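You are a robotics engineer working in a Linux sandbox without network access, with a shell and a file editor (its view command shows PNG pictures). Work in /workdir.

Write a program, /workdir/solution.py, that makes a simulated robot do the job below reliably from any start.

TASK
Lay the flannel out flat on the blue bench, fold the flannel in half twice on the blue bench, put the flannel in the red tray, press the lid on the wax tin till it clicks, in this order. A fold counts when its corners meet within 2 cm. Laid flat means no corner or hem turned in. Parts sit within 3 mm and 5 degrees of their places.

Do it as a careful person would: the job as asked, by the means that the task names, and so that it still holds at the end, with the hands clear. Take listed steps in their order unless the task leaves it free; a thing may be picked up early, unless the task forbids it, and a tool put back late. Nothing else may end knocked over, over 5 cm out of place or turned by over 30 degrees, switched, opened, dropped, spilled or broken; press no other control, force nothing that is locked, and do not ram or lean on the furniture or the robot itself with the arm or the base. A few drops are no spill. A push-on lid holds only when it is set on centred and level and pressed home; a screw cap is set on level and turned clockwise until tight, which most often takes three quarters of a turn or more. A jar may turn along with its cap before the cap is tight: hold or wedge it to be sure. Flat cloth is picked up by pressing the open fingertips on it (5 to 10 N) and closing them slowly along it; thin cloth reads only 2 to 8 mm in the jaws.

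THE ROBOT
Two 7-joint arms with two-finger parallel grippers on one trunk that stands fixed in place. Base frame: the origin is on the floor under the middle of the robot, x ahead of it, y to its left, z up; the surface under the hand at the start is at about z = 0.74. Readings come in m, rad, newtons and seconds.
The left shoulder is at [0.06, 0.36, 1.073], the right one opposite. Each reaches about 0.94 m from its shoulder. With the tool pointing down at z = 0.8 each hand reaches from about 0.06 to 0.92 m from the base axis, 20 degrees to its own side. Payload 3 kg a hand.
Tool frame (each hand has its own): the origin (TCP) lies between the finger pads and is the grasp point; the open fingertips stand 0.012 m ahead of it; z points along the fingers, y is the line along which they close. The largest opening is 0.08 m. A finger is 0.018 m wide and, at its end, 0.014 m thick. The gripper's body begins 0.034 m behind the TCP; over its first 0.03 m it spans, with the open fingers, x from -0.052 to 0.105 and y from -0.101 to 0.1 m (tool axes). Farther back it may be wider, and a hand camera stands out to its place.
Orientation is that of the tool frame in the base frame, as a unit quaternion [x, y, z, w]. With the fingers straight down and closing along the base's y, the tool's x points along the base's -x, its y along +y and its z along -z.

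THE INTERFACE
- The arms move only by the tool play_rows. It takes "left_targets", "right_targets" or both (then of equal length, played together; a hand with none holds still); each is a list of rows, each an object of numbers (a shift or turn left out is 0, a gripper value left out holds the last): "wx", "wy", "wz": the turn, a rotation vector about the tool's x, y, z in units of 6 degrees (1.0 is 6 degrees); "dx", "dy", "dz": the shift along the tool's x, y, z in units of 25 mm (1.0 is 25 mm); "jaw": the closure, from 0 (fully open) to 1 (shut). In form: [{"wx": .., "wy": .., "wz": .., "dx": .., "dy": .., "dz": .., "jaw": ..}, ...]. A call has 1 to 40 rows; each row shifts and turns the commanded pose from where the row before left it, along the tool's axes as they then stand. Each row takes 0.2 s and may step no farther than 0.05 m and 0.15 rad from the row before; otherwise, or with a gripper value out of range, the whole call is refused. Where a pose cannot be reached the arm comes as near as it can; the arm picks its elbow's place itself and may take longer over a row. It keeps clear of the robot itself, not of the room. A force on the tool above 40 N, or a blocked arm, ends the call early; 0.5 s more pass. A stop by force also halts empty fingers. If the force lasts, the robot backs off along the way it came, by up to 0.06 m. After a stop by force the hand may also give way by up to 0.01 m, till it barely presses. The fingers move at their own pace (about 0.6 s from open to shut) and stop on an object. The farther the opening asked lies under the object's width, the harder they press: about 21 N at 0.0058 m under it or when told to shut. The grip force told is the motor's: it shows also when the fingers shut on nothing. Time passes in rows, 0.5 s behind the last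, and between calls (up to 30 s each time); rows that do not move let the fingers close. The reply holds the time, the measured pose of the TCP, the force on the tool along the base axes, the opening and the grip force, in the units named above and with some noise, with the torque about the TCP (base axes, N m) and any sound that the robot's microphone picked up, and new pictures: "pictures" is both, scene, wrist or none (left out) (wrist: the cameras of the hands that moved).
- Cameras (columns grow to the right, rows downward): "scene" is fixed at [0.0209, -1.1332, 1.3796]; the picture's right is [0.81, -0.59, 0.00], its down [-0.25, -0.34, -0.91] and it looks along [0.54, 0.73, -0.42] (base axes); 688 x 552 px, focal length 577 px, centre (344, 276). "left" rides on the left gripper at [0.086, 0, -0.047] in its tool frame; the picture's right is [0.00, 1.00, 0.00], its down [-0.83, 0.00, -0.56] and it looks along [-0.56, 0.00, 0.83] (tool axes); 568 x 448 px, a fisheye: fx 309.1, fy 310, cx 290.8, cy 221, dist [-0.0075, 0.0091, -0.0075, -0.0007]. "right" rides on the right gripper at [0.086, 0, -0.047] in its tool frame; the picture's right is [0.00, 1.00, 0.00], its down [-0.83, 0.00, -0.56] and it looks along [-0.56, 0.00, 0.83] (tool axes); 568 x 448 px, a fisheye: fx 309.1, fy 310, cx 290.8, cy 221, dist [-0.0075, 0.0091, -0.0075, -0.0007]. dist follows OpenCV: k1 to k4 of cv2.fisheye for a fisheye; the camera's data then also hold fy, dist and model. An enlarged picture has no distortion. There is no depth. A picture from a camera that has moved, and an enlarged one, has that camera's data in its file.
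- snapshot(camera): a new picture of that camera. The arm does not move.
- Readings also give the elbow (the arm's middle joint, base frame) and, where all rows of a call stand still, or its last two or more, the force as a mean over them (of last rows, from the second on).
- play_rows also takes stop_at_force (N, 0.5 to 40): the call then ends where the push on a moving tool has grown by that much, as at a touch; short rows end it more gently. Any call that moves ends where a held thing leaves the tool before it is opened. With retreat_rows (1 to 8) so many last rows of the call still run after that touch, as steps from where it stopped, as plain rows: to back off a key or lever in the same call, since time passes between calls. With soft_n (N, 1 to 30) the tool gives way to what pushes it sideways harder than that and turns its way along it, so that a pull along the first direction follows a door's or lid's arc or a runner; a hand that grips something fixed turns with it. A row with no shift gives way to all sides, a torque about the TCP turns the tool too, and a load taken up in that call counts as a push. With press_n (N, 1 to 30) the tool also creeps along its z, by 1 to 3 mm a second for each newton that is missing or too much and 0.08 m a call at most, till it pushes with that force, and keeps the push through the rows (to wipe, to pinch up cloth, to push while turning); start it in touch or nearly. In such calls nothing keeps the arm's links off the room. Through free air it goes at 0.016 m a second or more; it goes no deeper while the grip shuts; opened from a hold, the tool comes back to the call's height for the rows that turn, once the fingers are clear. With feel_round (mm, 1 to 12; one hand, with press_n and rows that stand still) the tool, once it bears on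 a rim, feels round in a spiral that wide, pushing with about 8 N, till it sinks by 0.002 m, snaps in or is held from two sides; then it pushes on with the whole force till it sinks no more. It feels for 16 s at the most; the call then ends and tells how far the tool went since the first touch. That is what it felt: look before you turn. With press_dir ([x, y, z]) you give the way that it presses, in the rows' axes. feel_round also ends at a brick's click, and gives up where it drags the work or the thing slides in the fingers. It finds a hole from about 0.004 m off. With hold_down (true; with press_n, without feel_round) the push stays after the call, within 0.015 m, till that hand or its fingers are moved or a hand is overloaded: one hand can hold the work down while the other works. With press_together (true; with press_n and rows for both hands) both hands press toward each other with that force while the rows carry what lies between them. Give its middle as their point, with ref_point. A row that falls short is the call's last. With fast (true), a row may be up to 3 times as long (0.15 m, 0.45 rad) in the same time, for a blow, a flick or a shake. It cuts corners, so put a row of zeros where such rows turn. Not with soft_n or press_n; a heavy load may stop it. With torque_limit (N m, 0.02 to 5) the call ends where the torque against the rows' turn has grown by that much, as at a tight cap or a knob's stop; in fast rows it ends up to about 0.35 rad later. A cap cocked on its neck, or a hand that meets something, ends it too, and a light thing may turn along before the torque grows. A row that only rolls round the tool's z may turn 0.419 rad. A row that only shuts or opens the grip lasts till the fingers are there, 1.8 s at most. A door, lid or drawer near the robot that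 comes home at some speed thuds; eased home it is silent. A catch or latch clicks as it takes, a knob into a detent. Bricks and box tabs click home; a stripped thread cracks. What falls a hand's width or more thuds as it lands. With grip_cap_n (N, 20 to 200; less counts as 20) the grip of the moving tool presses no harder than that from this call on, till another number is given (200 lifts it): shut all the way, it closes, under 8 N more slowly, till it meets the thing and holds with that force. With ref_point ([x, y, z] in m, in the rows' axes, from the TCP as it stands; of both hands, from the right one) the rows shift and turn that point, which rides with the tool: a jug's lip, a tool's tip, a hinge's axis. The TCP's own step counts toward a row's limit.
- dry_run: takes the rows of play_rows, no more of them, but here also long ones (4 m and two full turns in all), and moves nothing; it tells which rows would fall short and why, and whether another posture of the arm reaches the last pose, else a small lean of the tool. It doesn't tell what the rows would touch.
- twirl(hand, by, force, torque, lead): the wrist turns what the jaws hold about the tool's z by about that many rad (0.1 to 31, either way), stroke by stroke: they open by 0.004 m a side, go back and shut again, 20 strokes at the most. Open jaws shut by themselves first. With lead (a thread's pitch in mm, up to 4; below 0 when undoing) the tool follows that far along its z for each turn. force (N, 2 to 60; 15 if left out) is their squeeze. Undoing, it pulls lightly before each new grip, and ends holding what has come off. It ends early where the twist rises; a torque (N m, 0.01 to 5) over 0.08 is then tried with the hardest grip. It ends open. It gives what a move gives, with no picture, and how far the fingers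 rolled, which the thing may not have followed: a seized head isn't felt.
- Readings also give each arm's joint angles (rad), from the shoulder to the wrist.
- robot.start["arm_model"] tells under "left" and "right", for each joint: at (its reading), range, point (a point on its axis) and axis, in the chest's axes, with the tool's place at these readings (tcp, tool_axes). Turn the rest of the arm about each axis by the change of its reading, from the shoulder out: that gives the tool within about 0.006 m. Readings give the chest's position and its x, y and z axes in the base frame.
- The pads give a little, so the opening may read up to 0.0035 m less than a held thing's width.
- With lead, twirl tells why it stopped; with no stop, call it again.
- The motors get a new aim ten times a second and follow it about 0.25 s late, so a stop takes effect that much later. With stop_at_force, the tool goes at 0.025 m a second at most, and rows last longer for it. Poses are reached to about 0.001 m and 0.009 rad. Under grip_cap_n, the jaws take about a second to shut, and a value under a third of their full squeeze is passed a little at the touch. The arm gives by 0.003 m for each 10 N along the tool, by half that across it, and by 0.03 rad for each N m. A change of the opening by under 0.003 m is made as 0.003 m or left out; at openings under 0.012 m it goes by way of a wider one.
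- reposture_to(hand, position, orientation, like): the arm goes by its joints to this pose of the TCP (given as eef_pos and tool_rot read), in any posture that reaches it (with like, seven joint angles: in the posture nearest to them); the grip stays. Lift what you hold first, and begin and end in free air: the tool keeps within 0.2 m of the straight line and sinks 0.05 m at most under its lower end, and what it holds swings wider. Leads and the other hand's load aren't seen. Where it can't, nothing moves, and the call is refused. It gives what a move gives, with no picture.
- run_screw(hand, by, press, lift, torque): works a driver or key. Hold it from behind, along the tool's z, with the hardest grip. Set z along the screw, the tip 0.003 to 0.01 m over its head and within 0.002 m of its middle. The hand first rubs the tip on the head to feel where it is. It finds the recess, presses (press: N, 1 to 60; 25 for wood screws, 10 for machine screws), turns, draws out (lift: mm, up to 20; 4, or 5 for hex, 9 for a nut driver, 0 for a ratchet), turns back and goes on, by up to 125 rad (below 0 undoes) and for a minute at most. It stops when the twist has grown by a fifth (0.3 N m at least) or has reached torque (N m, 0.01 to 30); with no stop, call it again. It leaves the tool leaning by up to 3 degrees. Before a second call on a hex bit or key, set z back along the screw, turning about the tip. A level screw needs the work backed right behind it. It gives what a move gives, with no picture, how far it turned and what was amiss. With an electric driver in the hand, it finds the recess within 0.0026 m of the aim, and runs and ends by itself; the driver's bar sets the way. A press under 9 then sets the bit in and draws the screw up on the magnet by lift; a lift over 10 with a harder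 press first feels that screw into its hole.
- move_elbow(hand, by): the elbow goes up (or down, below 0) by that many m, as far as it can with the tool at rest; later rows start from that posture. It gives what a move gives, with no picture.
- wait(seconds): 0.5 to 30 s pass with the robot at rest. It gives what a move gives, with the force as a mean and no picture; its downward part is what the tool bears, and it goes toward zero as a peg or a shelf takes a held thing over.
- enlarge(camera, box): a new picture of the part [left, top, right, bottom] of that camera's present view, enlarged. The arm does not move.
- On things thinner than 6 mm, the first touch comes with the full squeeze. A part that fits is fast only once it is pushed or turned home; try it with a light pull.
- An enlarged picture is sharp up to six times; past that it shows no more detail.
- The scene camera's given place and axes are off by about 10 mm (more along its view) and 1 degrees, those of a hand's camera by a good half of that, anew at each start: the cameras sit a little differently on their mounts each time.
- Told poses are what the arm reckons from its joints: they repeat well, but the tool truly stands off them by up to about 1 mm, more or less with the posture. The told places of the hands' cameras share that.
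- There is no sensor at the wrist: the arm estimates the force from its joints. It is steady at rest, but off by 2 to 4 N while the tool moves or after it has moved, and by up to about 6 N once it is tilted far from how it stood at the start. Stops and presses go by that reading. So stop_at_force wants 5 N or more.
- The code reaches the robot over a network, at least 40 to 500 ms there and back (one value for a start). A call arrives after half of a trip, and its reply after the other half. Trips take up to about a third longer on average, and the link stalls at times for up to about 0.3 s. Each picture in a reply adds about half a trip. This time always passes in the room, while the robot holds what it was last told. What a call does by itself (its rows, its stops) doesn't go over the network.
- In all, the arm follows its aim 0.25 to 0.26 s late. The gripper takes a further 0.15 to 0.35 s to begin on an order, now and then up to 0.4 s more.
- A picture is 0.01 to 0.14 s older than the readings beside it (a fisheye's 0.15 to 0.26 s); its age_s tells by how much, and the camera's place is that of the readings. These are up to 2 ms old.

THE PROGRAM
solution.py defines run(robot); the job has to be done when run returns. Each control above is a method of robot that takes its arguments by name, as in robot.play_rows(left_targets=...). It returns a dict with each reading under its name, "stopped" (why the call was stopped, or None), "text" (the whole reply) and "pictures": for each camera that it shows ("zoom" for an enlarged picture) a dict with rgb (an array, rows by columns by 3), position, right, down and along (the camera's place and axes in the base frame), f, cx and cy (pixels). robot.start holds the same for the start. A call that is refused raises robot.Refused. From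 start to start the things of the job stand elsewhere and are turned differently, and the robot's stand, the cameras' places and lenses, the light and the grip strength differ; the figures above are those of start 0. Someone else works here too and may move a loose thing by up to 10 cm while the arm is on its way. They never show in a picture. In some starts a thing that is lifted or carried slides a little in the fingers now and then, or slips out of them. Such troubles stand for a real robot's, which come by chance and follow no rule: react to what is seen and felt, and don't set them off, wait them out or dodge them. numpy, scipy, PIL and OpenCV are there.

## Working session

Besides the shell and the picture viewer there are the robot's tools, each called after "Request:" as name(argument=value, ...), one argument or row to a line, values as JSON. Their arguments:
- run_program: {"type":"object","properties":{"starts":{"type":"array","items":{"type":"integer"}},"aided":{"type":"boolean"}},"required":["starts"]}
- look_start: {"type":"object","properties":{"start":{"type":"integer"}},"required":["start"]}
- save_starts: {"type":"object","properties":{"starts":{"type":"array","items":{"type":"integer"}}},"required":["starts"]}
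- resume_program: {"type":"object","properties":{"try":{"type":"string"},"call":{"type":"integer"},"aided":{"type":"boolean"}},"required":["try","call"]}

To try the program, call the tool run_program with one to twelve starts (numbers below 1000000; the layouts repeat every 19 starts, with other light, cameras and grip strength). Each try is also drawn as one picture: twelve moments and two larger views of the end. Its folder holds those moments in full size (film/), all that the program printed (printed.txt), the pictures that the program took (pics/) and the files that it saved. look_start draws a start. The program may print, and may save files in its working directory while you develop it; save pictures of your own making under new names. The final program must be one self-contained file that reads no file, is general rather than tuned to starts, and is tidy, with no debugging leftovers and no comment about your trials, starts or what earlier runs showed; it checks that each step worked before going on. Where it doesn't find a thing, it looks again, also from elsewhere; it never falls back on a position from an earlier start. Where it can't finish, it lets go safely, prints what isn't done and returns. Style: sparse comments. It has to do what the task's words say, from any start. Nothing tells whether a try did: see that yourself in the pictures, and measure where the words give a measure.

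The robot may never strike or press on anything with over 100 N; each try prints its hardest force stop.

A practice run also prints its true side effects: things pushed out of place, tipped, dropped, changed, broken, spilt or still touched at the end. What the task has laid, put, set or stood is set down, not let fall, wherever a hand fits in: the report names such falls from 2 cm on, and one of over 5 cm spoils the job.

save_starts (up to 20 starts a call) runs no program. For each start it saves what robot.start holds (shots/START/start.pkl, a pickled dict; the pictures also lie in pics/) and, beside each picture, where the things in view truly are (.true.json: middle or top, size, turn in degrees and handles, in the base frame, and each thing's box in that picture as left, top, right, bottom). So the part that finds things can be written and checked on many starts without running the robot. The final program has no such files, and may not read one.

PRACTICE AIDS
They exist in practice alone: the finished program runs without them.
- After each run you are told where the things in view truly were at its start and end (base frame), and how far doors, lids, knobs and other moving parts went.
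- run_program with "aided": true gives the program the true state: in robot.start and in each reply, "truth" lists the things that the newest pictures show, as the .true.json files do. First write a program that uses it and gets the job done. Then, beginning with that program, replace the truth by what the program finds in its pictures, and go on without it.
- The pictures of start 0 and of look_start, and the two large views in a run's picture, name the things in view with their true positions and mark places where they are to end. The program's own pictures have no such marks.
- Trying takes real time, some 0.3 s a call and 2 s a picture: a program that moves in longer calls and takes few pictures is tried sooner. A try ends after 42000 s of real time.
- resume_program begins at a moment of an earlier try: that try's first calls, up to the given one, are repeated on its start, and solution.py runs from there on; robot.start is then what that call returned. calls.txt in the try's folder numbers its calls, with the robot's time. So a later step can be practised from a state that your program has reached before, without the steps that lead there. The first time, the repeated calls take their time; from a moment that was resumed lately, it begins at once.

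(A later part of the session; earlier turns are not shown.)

```bash
cd /workdir; ls runs; ls runs/010_start4 runs/010_start4/pics | head -80; cat dev/dm.py dev/lg.sh dev/show.py dev/tl.py dev/fakebot.py; python3 dev/dm.py 010 250 8
```

```text
002_start0
003_start1
003_start2
003_start3
003_start4
003_start5
003_start6
003_start7
003_start8
004_start1
004_start3
004_start5
004_start6
004_start7
004_start8
005_start3
006_start3
007_start0
007_start1
007_start2
007_start3
007_start4
007_start6
008_start3
009_start3
010_start0
010_start1
010_start10
010_start13
010_start2
010_start3
010_start4
010_start6
010_start8
010_start9
runs/010_start4:
cal.pkl
calls.txt
d01_003.png
d02_015.png
d03_027.png
d04_041.png
d05_055.png
d06_063.png
d07_072.png
d08_085.png
film
film.png
log.txt
pics
printed.txt
solution.py

runs/010_start4/pics:
000_left.json
000_left.png
000_right.json
000_right.png
000_scene.json
000_scene.png
001_left.json
001_left.png
001_right.json
001_right.png
002_left.json
002_left.png
002_right.json
002_right.png
004_left.json
004_left.png
004_right.json
004_right.png
005_left.json
005_left.png
005_right.json
005_right.png
016_left.json
016_left.png
016_right.json
016_right.png
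016_scene.json
016_scene.png
020_left.json
020_left.png
020_right.json
020_right.png
021_left.json
021_left.png
021_right.json
021_right.png
032_left.json
032_left.png
032_right.json
032_right.png
032_scene.json
032_scene.png
036_left.json
036_left.png
036_right.json
036_right.png
037_left.json
037_left.png
037_right.json
037_right.png
048_left.json
048_left.png
048_right.json
048_right.png
048_scene.json
048_scene.png
054_left.json
054_left.png
054_right.json
054_right.png
056_left.json
import sys,glob,cv2,os
sys.path.insert(0,'/workdir'); from mont import mont
r=sys.argv[1]; w=int(sys.argv[2]) if len(sys.argv)>2 else 300
rows=[sorted(glob.glob(d+'/d[0-9]*.png')) for d in sorted(glob.glob(f'/workdir/runs/{r}*'))]
n=int(sys.argv[3]) if len(sys.argv)>3 else max(map(len,rows))
import numpy as np
ims=[];lab=[]
for row in rows:
    for k in range(-(-len(row)//n)*n):
        if k<len(row): ims.append(row[k]); lab.append(row[k].split('/')[-2][9:]+' '+os.path.basename(row[k])[:-4])
        else: ims.append(np.zeros((10,100,3),np.uint8)); lab.append('')
cv2.imwrite('/workdir/tmp/m.png',mont(ims,n,w,lab))
#!/bin/bash
sed -E 's/play_rows |real=[^ ]+ |stop=None //g; s/ +/ /g' "$@" | cut -c1-${W:-230}
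import sys,glob,cv2,os
sys.path.insert(0,'/workdir'); from mont import mont
r=sys.argv[1]; first=int(sys.argv[2]); cols=int(sys.argv[3]); w=int(sys.argv[4])
last=int(sys.argv[5]) if len(sys.argv)>5 else 9999
f=[x for x in sorted(glob.glob(f'/workdir/runs/{r}*/pics/*.png')) if first<=int(os.path.basename(x)[:3])<=last]
cv2.imwrite('/workdir/tmp/m.png',mont(f,cols,w,[os.path.basename(x)[:-4] for x in f]))
import os,sys,json,glob
os.chdir('/workdir/tmp')
for f in sorted(glob.glob('/workdir/src/[a-e]_*.py')): exec(compile(open(f).read(),f,'exec'))
sys.path.insert(0,'..'); from mont import mont
L=pickle.load(open('layouts.pkl','rb'))
def load(png,mo,hand=None):
    d=json.load(open(png[:-4]+'.json')); d['rgb']=cv2.imread(png)[...,::-1]
    hand=hand or ('left' if 'left' in png else 'right')
    return View(d,hand,mo[hand] if mo else None)
"""Kinematic stand-in with drawn pictures, to catch slips in the code before a real try."""
import os,sys,json,glob,pickle,traceback
os.makedirs('/workdir/tmp/fake',exist_ok=True); os.chdir('/workdir/tmp/fake')
exec(compile(open('/workdir/solution.py').read(),'/workdir/solution.py','exec'))
L=pickle.load(open('../layouts.pkl','rb'))
class Fake:
    class Refused(Exception): pass
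    def __init__(s,n):
        s.start=pickle.load(open(f'/workdir/shots/{n}/start.pkl','rb')); T=L[n]
        s.cam={h:s.start['pictures'][h] for h in HANDS}
        s.p={h:np.array(s.start[h+'_eef_pos']) for h in HANDS}; s.r={h:Rotation.from_quat(s.start[h+'_tool_rot']) for h in HANDS}
        s.w=dict.fromkeys(HANDS,0.08); s.t=0; s.edge=T['blue bench']['top'][0]-.3375
        s.tray=np.array(T['red tray']['centre'][:2]); s.tin=np.array(T['wax tin']['centre'][:2]); s.lid=np.array(T['wax tin lid']['centre'][:2]); s.lidz=.752
        s.poly=np.array(T['flannel']['corners'])[:,:2]; c=s.poly.mean(0); s.poly=c+(s.poly-c)*1.15
        s.tex=cv2.GaussianBlur(np.random.rand(1200,1200).astype(np.float32),(0,0),2)*2+0.0
        s.worst=dict(reach=1,gap=1,arm=1,yaw=0,room=1); s.held=None
        s.start['pictures']={h:s.draw(h) for h in HANDS}
    def draw(s,h):
        R=s.r[h]; pic=dict(s.cam[h]); pic.update(position=s.p[h]+R.apply([.086,0,-.047]),right=R.apply([0,1,0]),down=R.apply(unit([-.83,0,-.56])),along=R.apply(unit([-.56,0,.83])))
        v=View(pic,h); px=np.stack(np.meshgrid(np.arange(568),np.arange(448)),-1); d=v.rays(px)
        hit=lambda z:(v.place+d*((z-v.place[2])/np.minimum(d[...,2],-1e-3))[...,None])[...,:2]
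        q=hit(.74); m=((q+[0,1.2])/.002).astype(np.float32)
        im=np.array([80,105,140.])*(cv2.remap(s.tex,m[...,0],m[...,1],1,borderMode=cv2.BORDER_REFLECT)[...,None]*.5+.5)
        im[q[...,0]<s.edge-.008]=(40,50,45)
        im[abs(hit(.77)-s.tray).max(-1)<.1225]=(190,60,55)
        im[norm(hit(.767)-s.tin)<.025]=(200,150,50)
        r=norm(hit(s.lidz)-s.lid); im[r<.028]=(30,50,100); im[abs(r-.019)<.0012]=(200,200,200)
        q=hit(.743); P=s.poly if cross(s.poly,np.roll(s.poly,-1,0)).sum()>0 else s.poly[::-1]
        a=np.clip(np.min([cross(unit(b-a),q-a) for a,b in zip(P,np.roll(P,-1,0))],0)/.0012+.5,0,1)[...,None]
        im=im*(1-a)+a*np.array([200,170,50])
        pic['rgb']=im.clip(0,255).astype(np.uint8); return pic
    def wait(s,seconds): return s.play_rows(right_targets=[{}])
    def play_rows(s,left_targets=None,right_targets=None,pictures=None,**o):
        rows={h:r for h,r in zip(HANDS,(left_targets,right_targets)) if r}
        n={len(r) for r in rows.values()}; assert len(n)==1 and 1<=max(n)<=40,n
        stopped=None; sound=''
        for k in range(max(n)):
            for h,r in rows.items():
                g=lambda a:r[k].get(a,0); d=np.array([g('dx'),g('dy'),g('dz')])*.025; w=np.radians([g('wx'),g('wy'),g('wz')])*6
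                assert norm(d)<=.05 and norm(w)<=(.419 if norm(w[:2])+norm(d)<1e-9 else .15),(d,w)
                s.p[h]=s.p[h]+s.r[h].apply(d); s.r[h]=s.r[h]*Rotation.from_rotvec(w)
                atlid=norm(s.p[h][:2]-s.lid)<.01
                if 'press_n' in o:
                    s.p[h][2]=.754 if not atlid else .771 if s.held else .780
                    if atlid and o['press_n']>20: sound='sound: a click'
                if 'jaw' in r[k]:
                    s.w[h]=.08*(1-r[k]['jaw'])
                    if s.w[h]<.001 and s.p[h][2]<.765: s.w[h]=.055 if atlid else .003; s.held=h if atlid else None
                    elif s.held==h: s.held=None
                if s.held==h: s.lid=s.p[h][:2].copy(); s.lidz=s.p[h][2]-.003
            ax={h:s.r[h].as_matrix() for h in HANDS}
            P={h:np.r_[s.p[h],wrap(bearing(ax[h][:,1])-90-easy_yaw(h,s.p[h][:2]))+easy_yaw(h,s.p[h][:2])] for h in HANDS}
            now=dict(reach=min(spare_reach(h,s.p[h][:2],s.p[h][2],ax[h][:,2]) for h in HANDS),gap=body_gap(P['left'],P['right']),arm=arm_gap(s.p['left'][:2],s.p['right'][:2]),yaw=-max(abs(P[h][3]-easy_yaw(h,P[h][:2])) for h in HANDS))
            for a,v in now.items():
                if v<s.worst[a]: s.worst[a]=round(float(v),3); s.worst[a+'@']=round(s.t)
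            s.t+=.2
            if 'stop_at_force' in o and norm(s.p['left']-s.p['right'])>s.taut: stopped='force'; break
        s.t+=.8
        out=dict(t=round(s.t,1),stopped=stopped,text=sound,pictures={h:s.draw(h) for h in rows} if pictures else {})
        for h in HANDS: out.update({h+'_eef_pos':list(s.p[h]),h+'_tool_rot':list(s.r[h].as_quat()),h+'_grip_width':s.w[h],h+'_contact_force':[0,0,0],h+'_gripper_force':0,h+'_ft_torque':[0,0,0]})
        return out
real_lay=Flannel.lay
def lay(self,pair,way,profile,step):
    real_lay(self,pair,way,profile,step); f=self.arms.robot; f.n+=self.stage==LOOSE
    box=lambda a,l,w:[(a,-w/2),(a,w/2),(a-l,w/2),(a-l,-w/2)]
    P={LOOSE:[(.02,-.22),(.02,.22),(-.22,0)] if f.n==1 else [(.012,-.165),(.012,.1),(-.1,.165),(-.318,.165),(-.318,-.165)] if f.n==2 else box(.012,.33,.33),FLAT:box(.012,.165,.33),HALF:box(.012,.165,.165),QUARTER:box(.063,.165,.165)}[self.stage]
    f.poly=pair.middle+np.array(P)@np.array([way*heading(pair.turn),heading(pair.turn+90)]); f.taut=.24
Flannel.lay=lay
for n in map(int,sys.argv[1:]):
    f=Fake(n); f.n=0; f.taut=.41; t=time.process_time(); LOG=open(f'log{n}.txt','w')
    try: run(f)
    except Exception: traceback.print_exc()
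    print(n,'t',round(f.t),'cpu',round(time.process_time()-t),f.worst,[l.split()[1] if l[0]=='S' else l.strip() for l in open(f'log{n}.txt') if l.startswith(('STAGE','MISHAP'))],flush=True)
```

View /workdir/tmp/m.png

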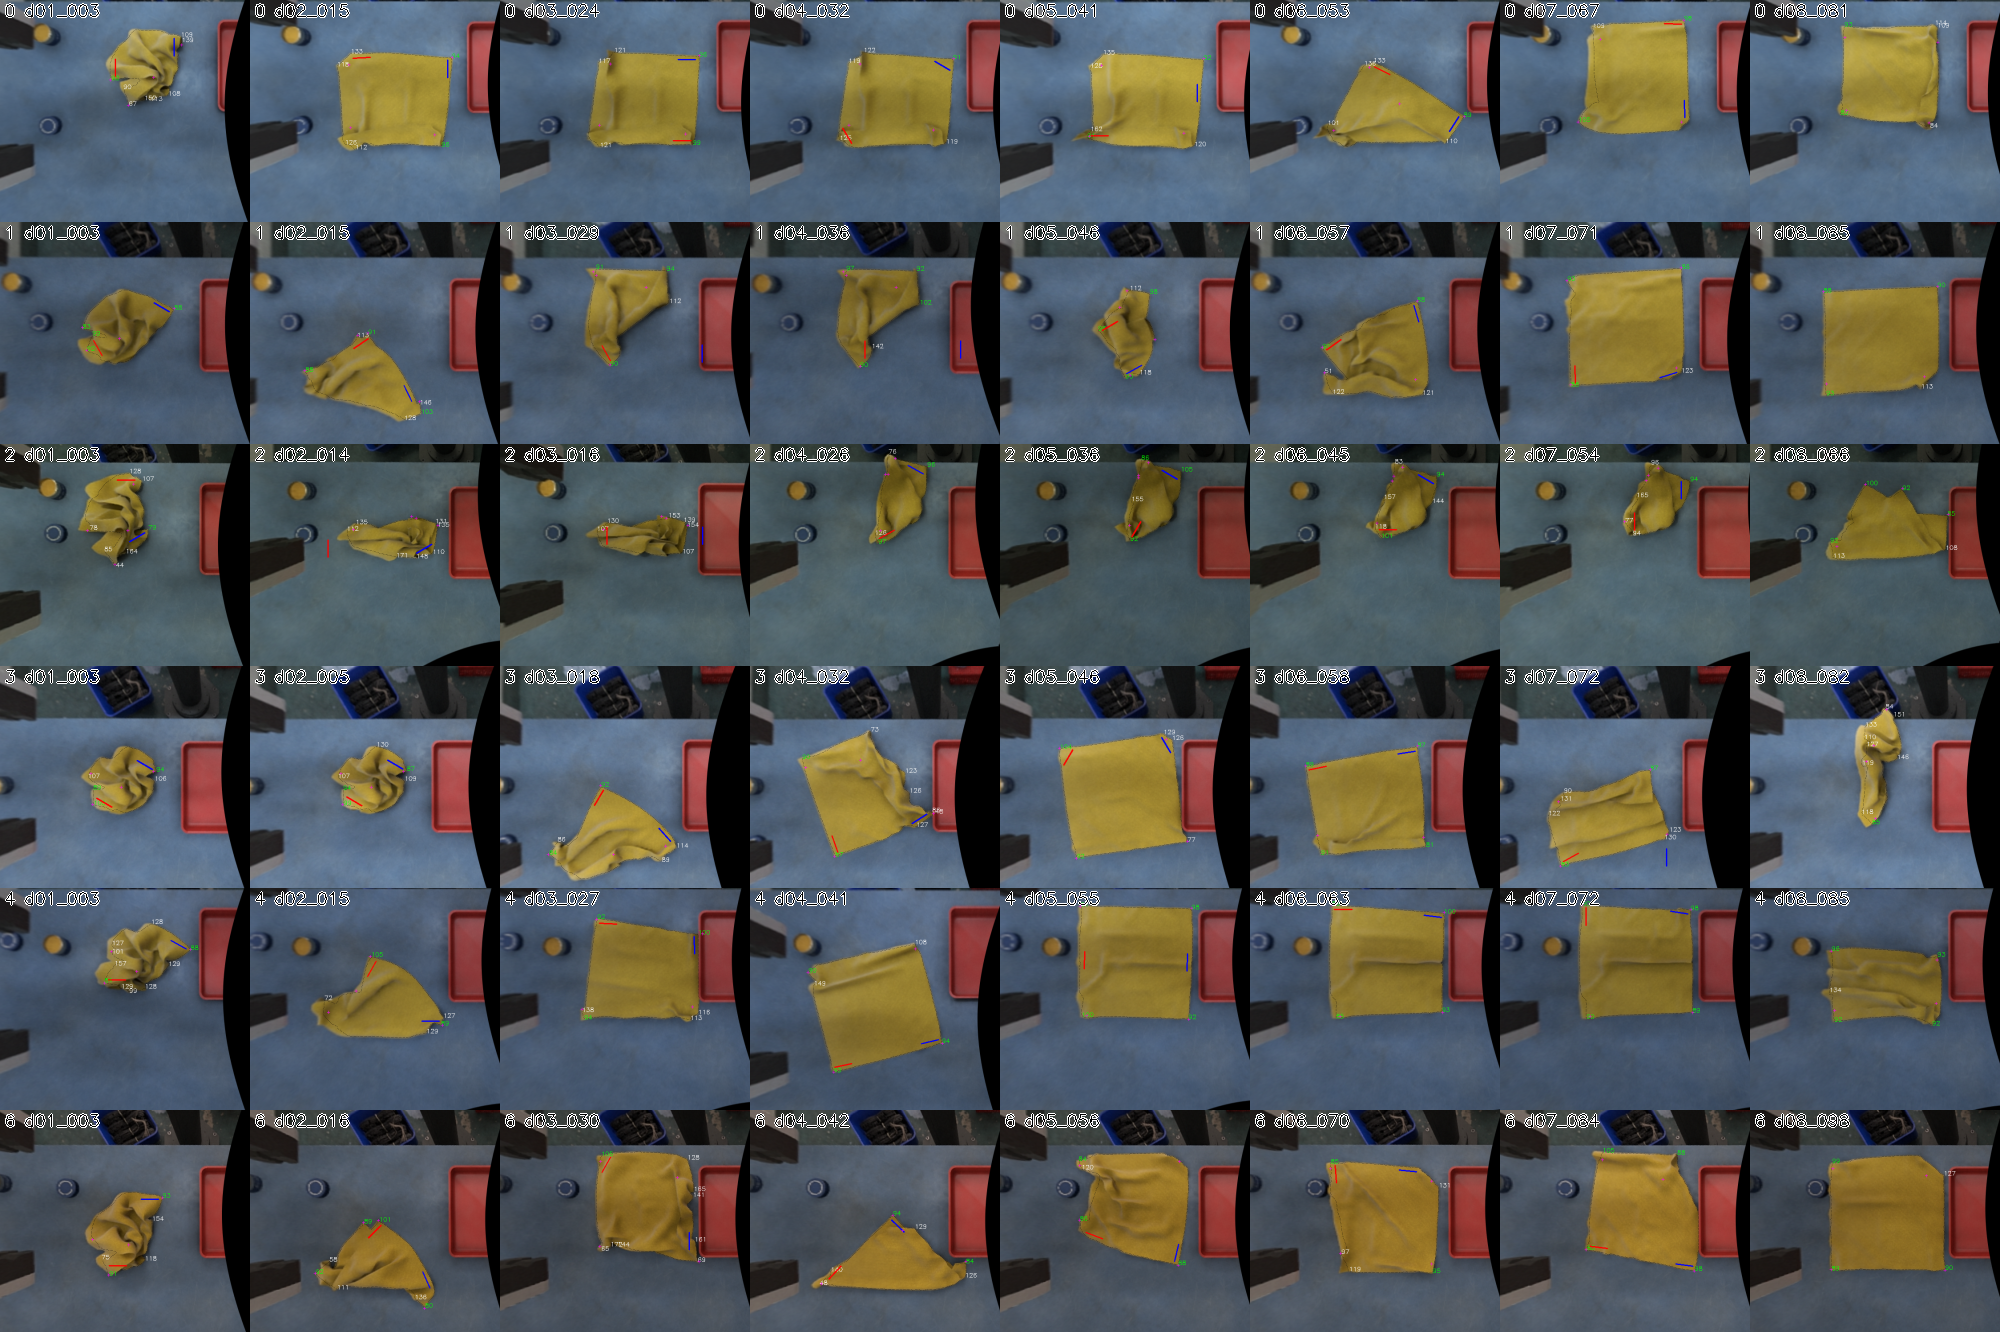

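```bash
cd /workdir; W=260 dev/lg.sh runs/010_start4/log.txt | sed -n 1,140p
```

```text
#1 t=2.2 l:[0.3996 0.1803 1.1192 0.1146 0. ] F[-0.4, -1.6, -0.8] w0.0451 g0.1 r:[ 0.3996 -0.38 1.1197 0. 0. ] F[-0.7, 2.0, 0.7] w0.0451 g0.0
 TRUE [[0.494, -0.081, 0.741], [0.528, -0.174, 0.741], [0.436, -0.155, 0.741], [0.43, 0.077, 0.741]] 0.29 0.803
#2 t=5.8 l:[ 0.5494 0.0391 1.0801 -90.1621 0.1621] F[-1.1, -0.2, 1.4] w0.0451 g0.0 r:[ 0.5509 -0.2599 1.0798 90. -0.1621] F[0.3, 0.9, -0.9] w0.0451 g0.0
 TRUE [[0.494, -0.081, 0.741], [0.528, -0.174, 0.741], [0.436, -0.155, 0.741], [0.43, 0.077, 0.741]] 0.29 0.803
CAL 1275 1076 array([ 0.0059, -0.0031, -0.005 , -0.013 , -0.0066, 0.0098, 0.0043, -0.0017, -0.0031, 0.0044, -0.0129, -0.004 ])
BENCH 0.26 (array([0.45 , 0.229]), 0.0) [ 0.422 -0.298] [ 0.408 -0.44 ]
#3 t=10.2 l:[ 0.5505 0.04 1.0804 -90.1621 0.1621] F[-0.4, -0.4, 0.8] w0.0451 g0.0 r:[ 0.5497 -0.2602 1.08 89.919 -0.162 ] F[0.5, 1.5, 1.2] w0.0451 g0.2
 TRUE [[0.494, -0.081, 0.741], [0.528, -0.174, 0.741], [0.436, -0.155, 0.741], [0.43, 0.077, 0.741]] 0.29 0.803
SHAPE 0 off [-0.1402 -0.2319 -0.0889 -0.1472] stray 0.0305 blunt 0.0373 skew 0.0315 area 0.269 [[0.334, -0.075], [0.497, -0.173], [0.569, -0.106], [0.422, 0.085]]
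STAGE -1 call 3 area 0.27
HOLD rim_holds 0.1498792182056284 (array([0.4157, 0.0413]), array([0.5 , 0.866])) (array([ 0.5197, -0.1387]), array([0., 1.])) {'middle': array([ 0.4677, -0.0487]), 'turn': 30.018367427609064, 'span': 0.20788458336298055, 'yaws': array([-60.0184, 149.9816])}
STATE 1 call 3 area 0.27 [(128, 1.2, 0.25, False), (127, 0.6, 1.27, False), (102, 0.9, 1.6, False), (157, 0.0, 0.77, False), (84, 1.6, 0.1, (92, 95)), (129, 0.6, 1.21, False), (99, 1.7, 1.06, False), (129, 0.3, 1.24, False), (130, 0.6, 1.83, False), (88, 2.3, 
#4 t=14.3 l:[ 0.4142 0.0416 0.841 -29.7962 -0.1921] F[-0.2, -0.6, -0.2] w0.0451 g0.0 r:[ 0.5209 -0.1387 0.8402 180.2287 0.2287] F[0.3, 1.8, 0.9] w0.0451 g0.1
 TRUE [[0.494, -0.081, 0.741], [0.528, -0.174, 0.741], [0.436, -0.155, 0.741], [0.43, 0.077, 0.741]] 0.29 0.803
BARE 0
BARE 72
#5 t=16.0 l:[ 0.4152 0.0408 0.765 -29.7978 -0.2287] F[-1.6, -0.2, -0.1] w0.0451 g0.1 r:[ 0.5195 -0.1389 0.7652 180.1153 0.2295] F[1.2, 0.4, 2.7] w0.0451 g0.1
#6 t=17.8 l:[ 0.4158 0.0401 0.7543 -29.7965 0.0518] F[-3.9, 0.7, 9.0] w0.0451 g0.5 r:[ 0.5198 -0.1386 0.7605 180.1153 0.344 ] F[-0.2, 2.9, 3.4] w0.0451 g0.1
#7 t=19.3 l:[ 0.4192 0.034 0.7542 -29.7965 0.0518] F[-2.7, 2.5, 6.9] w0.0451 g0.1 r:[ 0.5167 -0.1335 0.7592 180.0007 0.3438] F[0.2, -1.1, 6.0] w0.0449 g0.0
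#8 t=21.6 l:[ 0.4197 0.034 0.7543 -29.9073 0.1327] F[-2.1, 0.8, 6.3] w0.0026 g25.6 r:[ 0.5159 -0.1334 0.7591 179.8859 0.229 ] F[-1.5, -1.0, 2.9] w0.0053 g32.3
#9 t=22.7 l:[ 0.4183 0.0356 0.7752 -29.9073 -0.0516] F[-0.5, -1.1, -2.1] w0.0026 g25.4 r:[ 0.5164 -0.1324 0.778 179.7706 -0.2294] F[-0.9, -0.4, 0.2] w0.0048 g32.2
#10 t=25.8 l:[ 0.5508 -0.0236 1.1235 -60.4137 -0.3548] F[-1.5, -1.1, -1.5] w0.0026 g24.7 r:[ 0.5501 -0.2174 1.1239 150.3437 0.0293] F[0.7, 2.2, 0.5] w0.0048 g31.7
#11 t=29.7 stop=stopped in row 16 (right hand): the force on the tool changed by as much as was asked; the commanded pose now lies on the row's line, as far along as l:[ 0.5499 0.0427 1.1254 -60.2579 -0.0734] F[-2.1, -2.9, 0.2] w0.0026 g25.0 r:[ 0.5485 -0.2839
TAUT 0.32660300059858605 4.6 was 0.19385126236618974
SITE -0.145 [ 0.614 -0.084] 0 1 0.317 room 0.023 0.074 spare 0.168 0.383 gap 0.172 0.115
#12 t=32.6 l:[ 0.2141 0.0739 1.0875 -59.5896 0.1139] F[-0.7, -2.2, 0.9] w0.0026 g25.0 r:[ 0.2148 -0.2435 1.0893 149.8707 -0.1999] F[-0.8, 5.2, -0.2] w0.0048 g31.9
 TRUE [[0.251, -0.165, 0.944], [0.213, -0.252, 1.049], [0.174, -0.115, 0.91], [0.225, 0.076, 1.054]] 0.23 1.102
#13 t=37.5 l:[ 0.614 0.0725 0.7644 -60.2575 -0.115 ] F[-2.3, -2.0, 0.7] w0.0026 g25.4 r:[ 0.614 -0.2418 0.7653 150.2033 -0.0589] F[-0.4, 3.4, 2.1] w0.0048 g32.5
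#14 t=39.4 l:[ 0.6139 0.0737 0.7628 -60.101 -0.1147] F[-2.9, 0.9, 0.5] w0.0449 g0.0 r:[ 0.6138 -0.2419 0.7644 150.0926 -0.0591] F[0.4, 0.6, -0.2] w0.0449 g0.1
#15 t=42.3 l:[ 0.445 0.065 1.0807 -90.162 0.0809] F[0.4, 0.8, -1.2] w0.0449 g0.0 r:[ 0.4458 -0.2352 1.0795 90. 0. ] F[-0.5, 2.1, 1.5] w0.0449 g0.0
 TRUE [[0.551, -0.17, 0.741], [0.614, -0.251, 0.741], [0.45, -0.129, 0.746], [0.652, 0.081, 0.741]] 0.47 0.786
SHAPE 0 off [-0.0442 -0.1207 -0.122 -0.0542] stray 0.0302 blunt 0.0277 skew 0.1366 area 0.473 [[0.44, -0.081], [0.638, -0.288], [0.701, -0.089], [0.639, 0.11]]
STAGE -1 call 15 area 0.47
HOLD rim_holds 0.1639658478664246 (array([0.64 , 0.0474]), array([0., 1.])) (array([ 0.486 , -0.1246]), array([-0.866, 0.5 ])) {'middle': array([ 0.563 , -0.0386]), 'turn': -41.83963837395433, 'span': 0.23086792761230387, 'yaws': array([-138.1604, 101.8396])}
STATE 2 call 15 area 0.47 [(105, 1.6, 0.23, (286, 109)), (73, 2.1, 0.32, False), (129, 1.1, 0.19, False), (90, 1.7, 0.32, (25, 25)), (128, 0.5, 0.3, False)]
#16 t=46.2 l:[ 0.6409 0.0491 0.8393 -180.2301 0.2301] F[-0.8, 1.1, -0.7] w0.0449 g0.0 r:[ 0.4866 -0.1247 0.8398 60.1007 -0.0574] F[0.2, 0.4, -0.3] w0.0449 g0.2
 TRUE [[0.551, -0.17, 0.741], [0.614, -0.251, 0.741], [0.45, -0.129, 0.746], [0.652, 0.081, 0.741]] 0.47 0.786
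BARE 19
BARE 0
#17 t=47.8 l:[ 0.6397 0.0468 0.7649 -179.6565 -0.2288] F[-1.6, -0.4, 0.9] w0.0449 g0.0 r:[ 0.4863 -0.1249 0.7652 60.1006 0.0991] F[-0.7, 0.8, 1.1] w0.0449 g0.0
#18 t=49.5 l:[ 0.6397 0.047 0.755 -179.6562 -0.2292] F[-1.7, -0.3, 3.7] w0.0449 g0.3 r:[ 0.4864 -0.1249 0.7542 60.0014 0.0992] F[1.0, -1.2, 2.0] w0.0449 g0.1
#19 t=51.0 l:[ 0.6346 0.0401 0.755 -179.6562 -0.0003] F[-1.4, 2.8, 7.1] w0.0451 g1.0 r:[ 0.493 -0.1181 0.7538 60.0013 0.1985] F[-3.7, -1.0, 9.9] w0.0449 g0.1
#20 t=53.4 l:[ 0.6341 0.0398 0.7552 -179.6561 0.1149] F[-0.4, 1.2, 4.7] w0.0022 g31.5 r:[ 0.4933 -0.1168 0.7539 60.0014 0.0992] F[-3.2, 0.8, 9.9] w0.0026 g31.8
#21 t=54.5 l:[ 0.6322 0.0401 0.7757 -180.2292 -0.1146] F[-1.0, -0.1, 1.4] w0.0022 g32.2 r:[ 0.4922 -0.1177 0.7766 60.0015 0.0573] F[-0.4, 1.7, -1.5] w0.0024 g32.2
#22 t=57.8 l:[ 0.5511 -0.0144 1.1247 -138.0566 -0.066 ] F[-1.9, 1.6, -0.2] w0.0022 g31.7 r:[ 0.5497 -0.226 1.1237 101.7678 0.0723] F[-0.4, 1.1, 0.0] w0.0024 g31.7
#23 t=60.1 stop=stopped in row 8 (left hand): the force on the tool changed by as much as was asked; the commanded pose now lies on the row's line, as far along as th l:[ 0.5513 0.0151 1.1248 -138.1632 -0.0818] F[-1.6, -1.2, -1.9] w0.0022 g32.2 r:[ 0.55 -0.255
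TAUT 0.27070312151875897 1.9 was 0.21091398163339362
SITE -0.124 [ 0.614 -0.084] 0 1 0.265 room 0.025 0.074 spare 0.156 0.383 gap 0.12 0.115
#24 t=63.1 l:[ 0.2143 0.0477 1.0892 -138.0566 -0.107 ] F[0.0, -1.2, -1.2] w0.0022 g32.1 r:[ 0.2135 -0.2166 1.0889 101.7678 0.0723] F[0.1, 2.7, -0.3] w0.0024 g31.9
 TRUE [[0.248, 0.098, 0.822], [0.262, -0.214, 0.799], [0.207, -0.24, 1.065], [0.216, 0.067, 1.046]] 0.22 1.092
#25 t=67.9 l:[ 0.6144 0.0482 0.764 -138.0565 -0.041 ] F[-2.1, -0.1, 0.2] w0.0022 g31.5 r:[ 0.614 -0.2177 0.7629 101.9284 -0.3054] F[-1.5, 0.4, -0.5] w0.0026 g31.6
#26 t=70.2 l:[ 0.6141 0.0485 0.7636 -138.1635 -0.0409] F[-1.5, -0.1, 0.0] w0.0447 g0.0 r:[ 0.6138 -0.2177 0.763 101.9285 -0.3944] F[0.5, 0.1, -0.5] w0.0451 g0.2
#27 t=73.1 l:[ 0.446 0.0664 1.0798 -89.8381 -0.1619] F[-1.7, -0.5, 1.1] w0.0447 g0.0 r:[ 0.4451 -0.233 1.0788 90.1621 0.3242] F[1.1, 0.6, 1.8] w0.0451 g0.1
 TRUE [[0.384, 0.111, 0.742], [0.341, -0.198, 0.741], [0.605, -0.241, 0.743], [0.598, 0.082, 0.742]] 0.79 0.772
SHAPE 0 off [ 0.007 -0.0858 -0.0292 -0.0369] stray 0.0087 blunt 0.0112 skew 0.0041 area 0.787 [[0.628, -0.238], [0.631, 0.099], [0.387, 0.099], [0.338, -0.198]]
STAGE -1 call 27 area 0.79
HOLD hem_holds 1.0820984757203986 (array([ 0.354 , -0.1648]), array([0.0666, 0.9978])) (array([0.4171, 0.0873]), array([0.9994, 0.034 ])) {'middle': array([ 0.3855, -0.0387]), 'turn': -14.03670929201138, 'span': 0.259864273292206, 'yaws': array([-74.0172, 10.2
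STATE 3 call 27 area 0.79 [(92, 1.6, 0.31, (300, 298)), (138, 1.2, 1.2, False), (94, 1.0, 0.19, (28, 317)), (114, 0.3, 0.74, False), (117, 1.1, 0.56, False), (100, 1.0, 0.28, (234, 297))]
#28 t=76.9 l:[ 0.4179 0.0875 0.8405 -88.3798 0.2396] F[-1.5, -0.8, -1.7] w0.0447 g0.0 r:[ 0.3544 -0.1654 0.841 -4.0128 0.2251] F[-2.5, 1.6, 0.7] w0.0451 g0.0
 TRUE [[0.384, 0.111, 0.742], [0.341, -0.198, 0.741], [0.605, -0.241, 0.743], [0.598, 0.082, 0.742]] 0.79 0.772
BARE 0
BARE 0
#29 t=78.7 l:[ 0.4173 0.0872 0.7655 -87.7312 0.0032] F[-0.3, -0.2, -0.1] w0.0447 g0.1 r:[ 0.353 -0.1648 0.7649 -3.8985 -0.3437] F[-1.6, 1.1, 0.5] w0.0451 g0.0
#30 t=80.5 l:[ 0.417 0.0868 0.7541 -87.893 0.0855] F[-2.0, 1.0, 4.3] w0.0447 g0.1 r:[ 0.3529 -0.165 0.7557 -3.8985 -0.3437] F[0.1, 0.4, 0.9] w0.0451 g0.0
#31 t=82.0 l:[ 0.4146 0.0745 0.7542 -87.8101 0.2479] F[0.5, 2.1, 8.2] w0.0447 g0.0 r:[ 0.3569 -0.152 0.7539 -3.8985 -0.3437] F[-1.3, -1.4, 7.9] w0.0451 g0.0
#32 t=84.7 l:[ 0.415 0.074 0.7543 -87.8919 0.333 ] F[-0.8, 0.5, 4.9] w0.0024 g31.7 r:[ 0.357 -0.1514 0.754 -3.551 -0.2254] F[-2.2, 0.9, 3.7] w0.0024 g31.7
#33 t=85.7 l:[ 0.4124 0.0748 0.7755 -87.7312 -0.324 ] F[0.3, -0.7, -0.4] w0.0024 g31.9 r:[ 0.3567 -0.1523 0.7771 -4.0132 -0.1186] F[-0.5, 1.0, 1.5] w0.0024 g32.0
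#34 t=89.6 l:[ 0.5506 -0.0054 1.1233 -74.4037 -0.2044] F[-1.4, -1.4, -1.5] w0.0024 g31.8 r:[ 0.5492 -0.2354 1.1253 10.0983 -0.1142] F[1.7, 1.0, -0.7] w0.0024 g32.1
#35 t=91.4 stop=stopped in row 6 (right hand): the force on the tool changed by as much as was asked; the commanded pose now lies on the row's line, as far along as t l:[ 0.5505 0.0117 1.1239 -74.4046 -0.2989] F[-2.5, -3.2, -0.1] w0.0024 g32.1 r:[ 0.5488 -0.25
TAUT 0.2637054796548604 3.35 was 0.23341518492426971
SITE -0.122 [ 0.464 -0.138] 13 -1 0.256 room 0.037 0.2 spare 0.26 0.027 gap 0.111 0.115
#36 t=95.7 l:[ 0.825 0.0781 1.0904 -61.0051 18.0182] F[-0.9, -0.7, 0.2] w0.0024 g32.0 r:[ 0.883 -0.1729 1.0898 23.2349 26.0991] F[-1.2, 2.3, -0.2] w0.0024 g32.2
 TRUE [[0.814, 0.098, 1.058], [0.887, -0.18, 1.059], [0.943, -0.215, 0.812], [0.851, 0.098, 0.799]] 0.14 1.101
#37 t=100.6 l:[ 0.4378 -0.0144 0.762 -60.9252 0.2556] F[0.8, -1.9, 1.2] w0.0024 g32.4 r:[ 0.4934 -0.2652 0.7628 23.429 0.1122] F[-0.4, 0.8, -0.3] w0.0024 g31.8
#38 t=102.3 l:[ 0.4374 -0.0154 0.758 -60.9252 0.0988] F[-0.8, -1.9, 2.5] w0.0024 g32.4 r:[ 0.4935 -0.2648 0.7559 23.3168 0.1123] F[0.2, 1.0, 1.2] w0.0024 g31.5
#39 t=104.1 l:[ 0.4373 -0.0145 0.7579 -60.9252 0.2556] F[-0.1, 0.4, -0.7] w0.0447 g0.1 r:[ 0.4935 -0.2651 0.7559 23.1816 0.1352] F[-0.3, 0.2, 0.9] w0.0447 g0.1
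#40 t=105.6 l:[ 0.4345 -0.0015 0.7539 -61.0228 0.6502] F[0.2, -2.9, 3.8] w0.0447 g0.1 r:[ 0.4977 -0.2789 0.7538 23.1813 0.2014] F[-1.8, 4.0, 3.9] w0.0447 g0.5
#41 t=108.8 l:[ 0.6221 0.0516 1.0758 -89.8361 -0.6488] F[-0.9, 0.8, -2.1] w0.0447 g0.0 r:[ 0.6204 -0.2502 1.0779 90.0805 -0.1617] F[-0.4, 0.9, 0.9] w0.0447 g0.0
 TRUE [[0.428, 0.002, 0.741], [0.497, -0.311, 0.741], [0.789, -0.236, 0.741], [0.705, 0.082, 0.741]] 0.93 0.759
SHAPE 0 off [-0.0034 -0.0114 0.0061 -0.0263] stray 0.0138 blunt 0.0117 skew 0.0021 area 0.950 [[0.411, 0.01], [0.481, -0.309], [0.792, -0.239], [0.705, 0.085]]
STAGE -1 call 41 area 0.95
HOLD hem_holds 1.2382431745501716 (array([ 0.7704, -0.2079]), array([-0.2106, 0.9776])) (array([0.7006, 0.0457]), array([ 0.2498, -0.9683])) {'middle': array([ 0.7355, -0.0811]), 'turn': 15.393901221103704, 'span': 0.2630712085551265, 'yaws': array([-0.9286, -
STATE 4 call 41 area 0.95 [(108, 0.2, 0.09, False), (91, 2.1, 0.18, (327, 37)), (150, 0.0, 1.8, False), (94, 1.8, 0.19, (259, 328)), (94, 0.5, 0.26, (327, 300))]
#42 t=113.1 l:[ 0.7016 0.0451 0.8402 14.4773 0.341 ] F[-2.8, -0.7, -0.5] w0.0447 g0.1 r:[ 0.7699 -0.2069 0.8403 12.174 0.0775] F[-0.7, 0.0, -0.3] w0.0447 g0.1
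 TRUE [[0.428, 0.002, 0.741], [0.497, -0.311, 0.741], [0.789, -0.236, 0.741], [0.705, 0.082, 0.741]] 0.93 0.759
BARE 148
BARE 15
#43 t=114.7 l:[ 0.6997 0.045 0.766 14.3637 -0.1137] F[-1.2, 0.8, 0.6] w0.0447 g0.1 r:[ 0.7707 -0.2074 0.7655 12.1739 -0.1018] F[-0.5, 0.9, 2.0] w0.0447 g0.0
#44 t=116.4 l:[ 0.6998 0.0452 0.7557 14.3637 -0.1137] F[-1.8, -0.4, 1.8] w0.0447 g0.0 r:[ 0.7707 -0.2077 0.7585 12.1739 -0.1018] F[-1.8, 0.3, 2.9] w0.0447 g0.1
#45 t=117.9 l:[ 0.7059 0.0262 0.7543 14.25 0.1137] F[-1.9, 1.0, 4.3] w0.0447 g0.0 r:[ 0.7655 -0.1888 0.7538 12.1741 0.0122] F[-2.4, 0.3, 3.6] w0.0444 g0.1
#46 t=120.4 l:[ 0.7059 0.0255 0.7546 14.364 -0.0564] F[-1.1, -1.2, 5.5] w0.0024 g31.7 r:[ 0.7652 -0.1875 0.7537 12.5158 0.1014] F[-3.6, 1.0, 5.2] w0.0024 g31.6
#47 t=121.3 l:[ 0.7048 0.0268 0.7744 14.3637 -0.2274] F[0.0, -2.8, -1.0] w0.0024 g32.3 r:[ 0.765 -0.1885 0.7759 12.0603 0.0361] F[-2.2, 3.6, 0.2] w0.0024 g31.5
#48 t=124.3 l:[ 0.5498 -0.0102 1.1235 -0.8026 0.1178] F[0.0, -0.7, -0.1] w0.0024 g31.9 r:[ 0.5517 -0.2331 1.1252 -3.5505 -0.3363] F[-0.2, 2.9, -0.5] w0.0024 g31.8
#49 t=125.5 stop=stopped in row 2 (right hand): the force on the tool changed by as much as was asked; the commanded pose now lies on the row's line, as far along as t l:[ 0.5486 -0.0096 1.124 -0.8015 0.2268] F[-2.8, -2.9, 0.0] w0.0024 g32.1 r:[ 0.551 -0.2334 
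TAUT 0.22381286826275204 2.45 was 0.22356332686488944
SITE -0.145 [ 0.614 -0.084] 0 1 0.217 room 0.023 0.074 spare 0.144 0.383 gap 0.072 0.115
#50 t=128.4 l:[ 0.2146 0.0247 1.0892 -0.6878 0.116 ] F[1.3, -1.4, 0.8] w0.0024 g32.0 r:[ 0.2147 -0.1932 1.0887 -3.322 0.1045] F[-1.7, 0.5, 1.5] w0.0024 g31.8
 TRUE [[0.224, 0.072, 0.802], [0.216, -0.243, 0.801], [0.229, -0.201, 1.043], [0.231, 0.026, 1.059]] 0.17 1.092
#51 t=133.3 l:[ 0.613 0.0228 0.7624 -1.1459 -0.0011] F[-1.6, -1.9, -0.3] w0.0024 g32.0 r:[ 0.6143 -0.1924 0.7627 -3.2078 0.0064] F[-0.3, 1.3, 0.9] w0.0024 g32.3
#52 t=135.0 l:[ 0.6133 0.023 0.7543 -1.1459 -0.0011] F[-3.1, 0.1, 3.4] w0.0024 g32.4 r:[ 0.6142 -0.1931 0.7571 -3.2078 0.0064] F[-1.2, 1.1, 0.0] w0.0024 g31.8
#53 t=137.2 l:[ 0.6133 0.0231 0.7548 -1.0313 -0.001 ] F[-1.8, -0.2, 0.4] w0.0444 g0.2 r:[ 0.6142 -0.1931 0.7571 -3.0933 0.0062] F[-1.2, 1.0, -0.2] w0.0447 g0.2
#54 t=138.7 l:[ 0.614 0.0437 0.7544 -1.1454 0.2269] F[-1.7, -3.1, 2.3] w0.0442 g0.0 r:[ 0.6137 -0.2142 0.7546 -2.9788 0.1175] F[-1.8, 4.4, 6.2] w0.0442 g0.0
#55 t=142.4 l:[ 0.4477 0.067 1.0787 -90.1621 -0.4862] F[-1.0, 0.9, -1.8] w0.0444 g0.0 r:[ 0.4477 -0.2333 1.0785 89.6756 -0.1625] F[0.1, 1.7, 0.7] w0.0447 g0.1
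 TRUE [[0.309, 0.08, 0.741], [0.303, -0.246, 0.741], [0.624, -0.226, 0.741], [0.635, 0.071, 0.741]] 0.95 0.757
SHAPE 0 off [-0.0126 -0.0083 0.0007 -0.0053] stray 0.0077 blunt 0.0060 skew 0.0047 area 0.966 [[0.626, -0.244], [0.632, 0.073], [0.311, 0.084], [0.302, -0.247]]
STAGE 0 call 55 area 0.97
SITE -0.097 [ 0.56 -0.03] 70 1 0.3 room 0.069 0.057 spare 0.094 0.158 gap 0.062 0.006
STATE 5 call 55 area 0.97 [(92, 0.9, 0.22, (322, 326)), (101, 1.7, 0.13, (326, 312)), (92, 1.3, 0.32, (309, 320)), (98, 1.5, 0.23, (321, 322))]
#56 t=145.3 l:[ 0.4686 0.0675 0.8393 -90.8911 0.0841] F[-3.8, -0.5, -0.6] w0.0444 g0.1 r:[ 0.4615 -0.2338 0.8397 88.5412 0.2441] F[-2.3, 0.6, 0.0] w0.0447 g0.0
 TRUE [[0.309, 0.08, 0.741], [0.303, -0.246, 0.741], [0.624, -0.226, 0.741], [0.635, 0.071, 0.741]] 0.95 0.757
BARE 0
BARE 0
#57 t=147.1 l:[ 0.4687 0.0662 0.7655 -91.4584 0.16 ] F[-2.1, -0.7, 0.9] w0.0444 g0.0 r:[ 0.4605 -0.2337 0.7651 88.8656 -0.2423] F[-0.1, 0.6, 0.9] w0.0447 g0.1
#58 t=148.8 l:[ 0.4685 0.0665 0.7583 -91.4584 0.16 ] F[-1.3, -0.2, 2.3] w0.0444 g0.1 r:[ 0.4602 -0.2338 0.7586 88.8656 -0.2423] F[-0.1, 0.0, 2.1] w0.0447 g0.0
#59 t=150.7 l:[ 0.4685 0.0663 0.7593 -91.4584 0.16 ] F[-1.7, -0.4, 3.3] w0.0022 g31.7 r:[ 0.4601 -0.2339 0.7587 88.8656 -0.2423] F[0.0, 0.2, 2.2] w0.0 g25.3
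#60 t=151.8 l:[ 0.4676 0.067 0.7775 -91.297 -0.1657] F[-1.1, -0.5, -0.7] w0.0022 g31.9 r:[ 0.4615 -0.2331 0.7788 88.8656 -0.2423] F[0.4, 1.4, 0.6] w0.0 g25.0
MISHAP a pinch has missed
#61 t=152.7 l:[ 0.4678 0.0669 0.7693 -91.4582 -0.1579] F[0.0, -0.2, -0.5] w0.0022 g32.3 r:[ 0.4616 -0.233 0.7787 88.8656 -0.2423] F[0.2, 1.3, 0.8] w0.0 g25.2
#62 t=154.2 l:[ 0.4677 0.0669 0.7694 -91.4582 -0.1579] F[0.1, -0.3, -0.6] w0.0449 g0.0 r:[ 0.4616 -0.233 0.7787 88.8656 -0.2423] F[0.3, 1.1, 0.7] w0.0453 g0.0
#63 t=156.8 l:[ 0.4656 0.0665 1.0801 -89.9188 0.1621] F[-1.3, -0.4, -0.5] w0.0449 g0.1 r:[ 0.4649 -0.2328 1.0801 89.5951 0.162 ] F[0.2, 1.5, -0.1] w0.0453 g0.0
 TRUE [[0.322, 0.087, 0.741], [0.3, -0.241, 0.741], [0.626, -0.217, 0.741], [0.615, 0.083, 0.741]] 0.92 0.768
SHAPE 1 off [-0.0124 0.1248 0.006 0.1641] stray 0.0110 blunt 0.0088 skew 0.0083 area 0.931 [[0.628, -0.238], [0.613, 0.079], [0.323, 0.087], [0.299, -0.248]]
SHAPE 0 off [-0.0124 -0.0402 0.006 -0.0009] stray 0.0110 blunt 0.0088 skew 0.0083 area 0.931 [[0.628, -0.238], [0.613, 0.079], [0.323, 0.087], [0.299, -0.248]]
STAGE -1 call 63 area 0.93
HOLD hem_holds 1.2570501409693629 (array([ 0.313 , -0.2082]), array([-0.0007, 1. ])) (array([0.3325, 0.0538]), array([-0.1093, -0.994 ])) {'middle': array([ 0.3227, -0.0772]), 'turn': -4.240894901984376, 'span': 0.2626964877933811, 'yaws': array([-2.0323, 4.28
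STATE 6 call 63 area 0.93 [(89, 1.7, 0.07, (327, 268)), (86, 1.4, 0.21, (334, 310)), (94, 1.0, 0.23, (309, 289)), (101, 2.1, 0.27, (290, 326))]
#64 t=160.7 l:[ 0.3322 0.0537 0.8403 -6.1882 0.0124] F[-0.6, 1.7, -0.5] w0.0449 g0.0 r:[ 0.3135 -0.2095 0.84 0.2288 -0.1139] F[-1.9, -0.5, 0.1] w0.0453 g0.1
 TRUE [[0.322, 0.087, 0.741], [0.3, -0.241, 0.741], [0.626, -0.217, 0.741], [0.615, 0.083, 0.741]] 0.92 0.768
BARE 0
BARE 0
#65 t=162.7 l:[ 0.3328 0.0537 0.7644 -6.3088 -0.0063] F[-0.8, 1.2, 0.4] w0.0449 g0.0 r:[ 0.3133 -0.2082 0.7649 0.2287 0.2287] F[2.2, -0.2, 2.6] w0.0453 g0.1
#66 t=164.5 l:[ 0.3331 0.0537 0.7544 -6.3087 0.1082] F[-3.4, 1.6, 2.6] w0.0447 g0.0 r:[ 0.3133 -0.2077 0.7613 0.2287 0.2287] F[0.5, 2.3, 1.1] w0.0453 g0.1
#67 t=166.0 l:[ 0.3322 0.0368 0.754 -6.3087 0.1082] F[0.8, 2.7, 7.1] w0.0449 g0.2 r:[ 0.3142 -0.1903 0.7562 0.229 0.1141] F[-2.0, 1.2, 1.3] w0.0453 g0.1
#68 t=168.7 l:[ 0.3317 0.0359 0.754 -6.4229 0.2161] F[0.4, 0.5, 5.1] w0.0024 g32.6 r:[ 0.3143 -0.1903 0.7564 0.2287 0.2287] F[-1.2, -0.6, 0.3] w0.0 g24.6
#69 t=169.6 l:[ 0.3311 0.0369 0.776 -6.4229 -0.337 ] F[-1.7, -1.2, -1.0] w0.0024 g32.2 r:[ 0.3147 -0.1905 0.7788 0.229 0.1141] F[-0.3, -0.7, -1.6] w0.0 g25.1
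MISHAP a pinch has missed
#70 t=170.6 l:[ 0.3314 0.0367 0.7694 -6.4238 0.1337] F[-1.1, 0.6, 0.1] w0.0024 g31.5 r:[ 0.3145 -0.1905 0.7787 0.2287 0.2287] F[-0.5, -0.3, -1.3] w0.0 g25.1
#71 t=172.4 l:[ 0.3312 0.0366 0.7696 -6.4235 0.1273] F[-1.2, 0.4, 0.1] w0.0447 g0.0 r:[ 0.3143 -0.1909 0.7786 -0.1139 -0.3435] F[-1.5, 1.0, -0.2] w0.0451 g0.0
#72 t=177.1 l:[ 0.4635 0.0693 1.0798 -89.5142 -0.1607] F[-1.3, -0.4, -1.4] w0.0447 g0.0 r:[ 0.4634 -0.2317 1.0806 89.8384 0.2428] F[-0.7, -1.0, 0.4] w0.0451 g0.1
 TRUE [[0.312, 0.078, 0.741], [0.3, -0.241, 0.741], [0.626, -0.217, 0.741], [0.615, 0.083, 0.741]] 0.92 0.758
```

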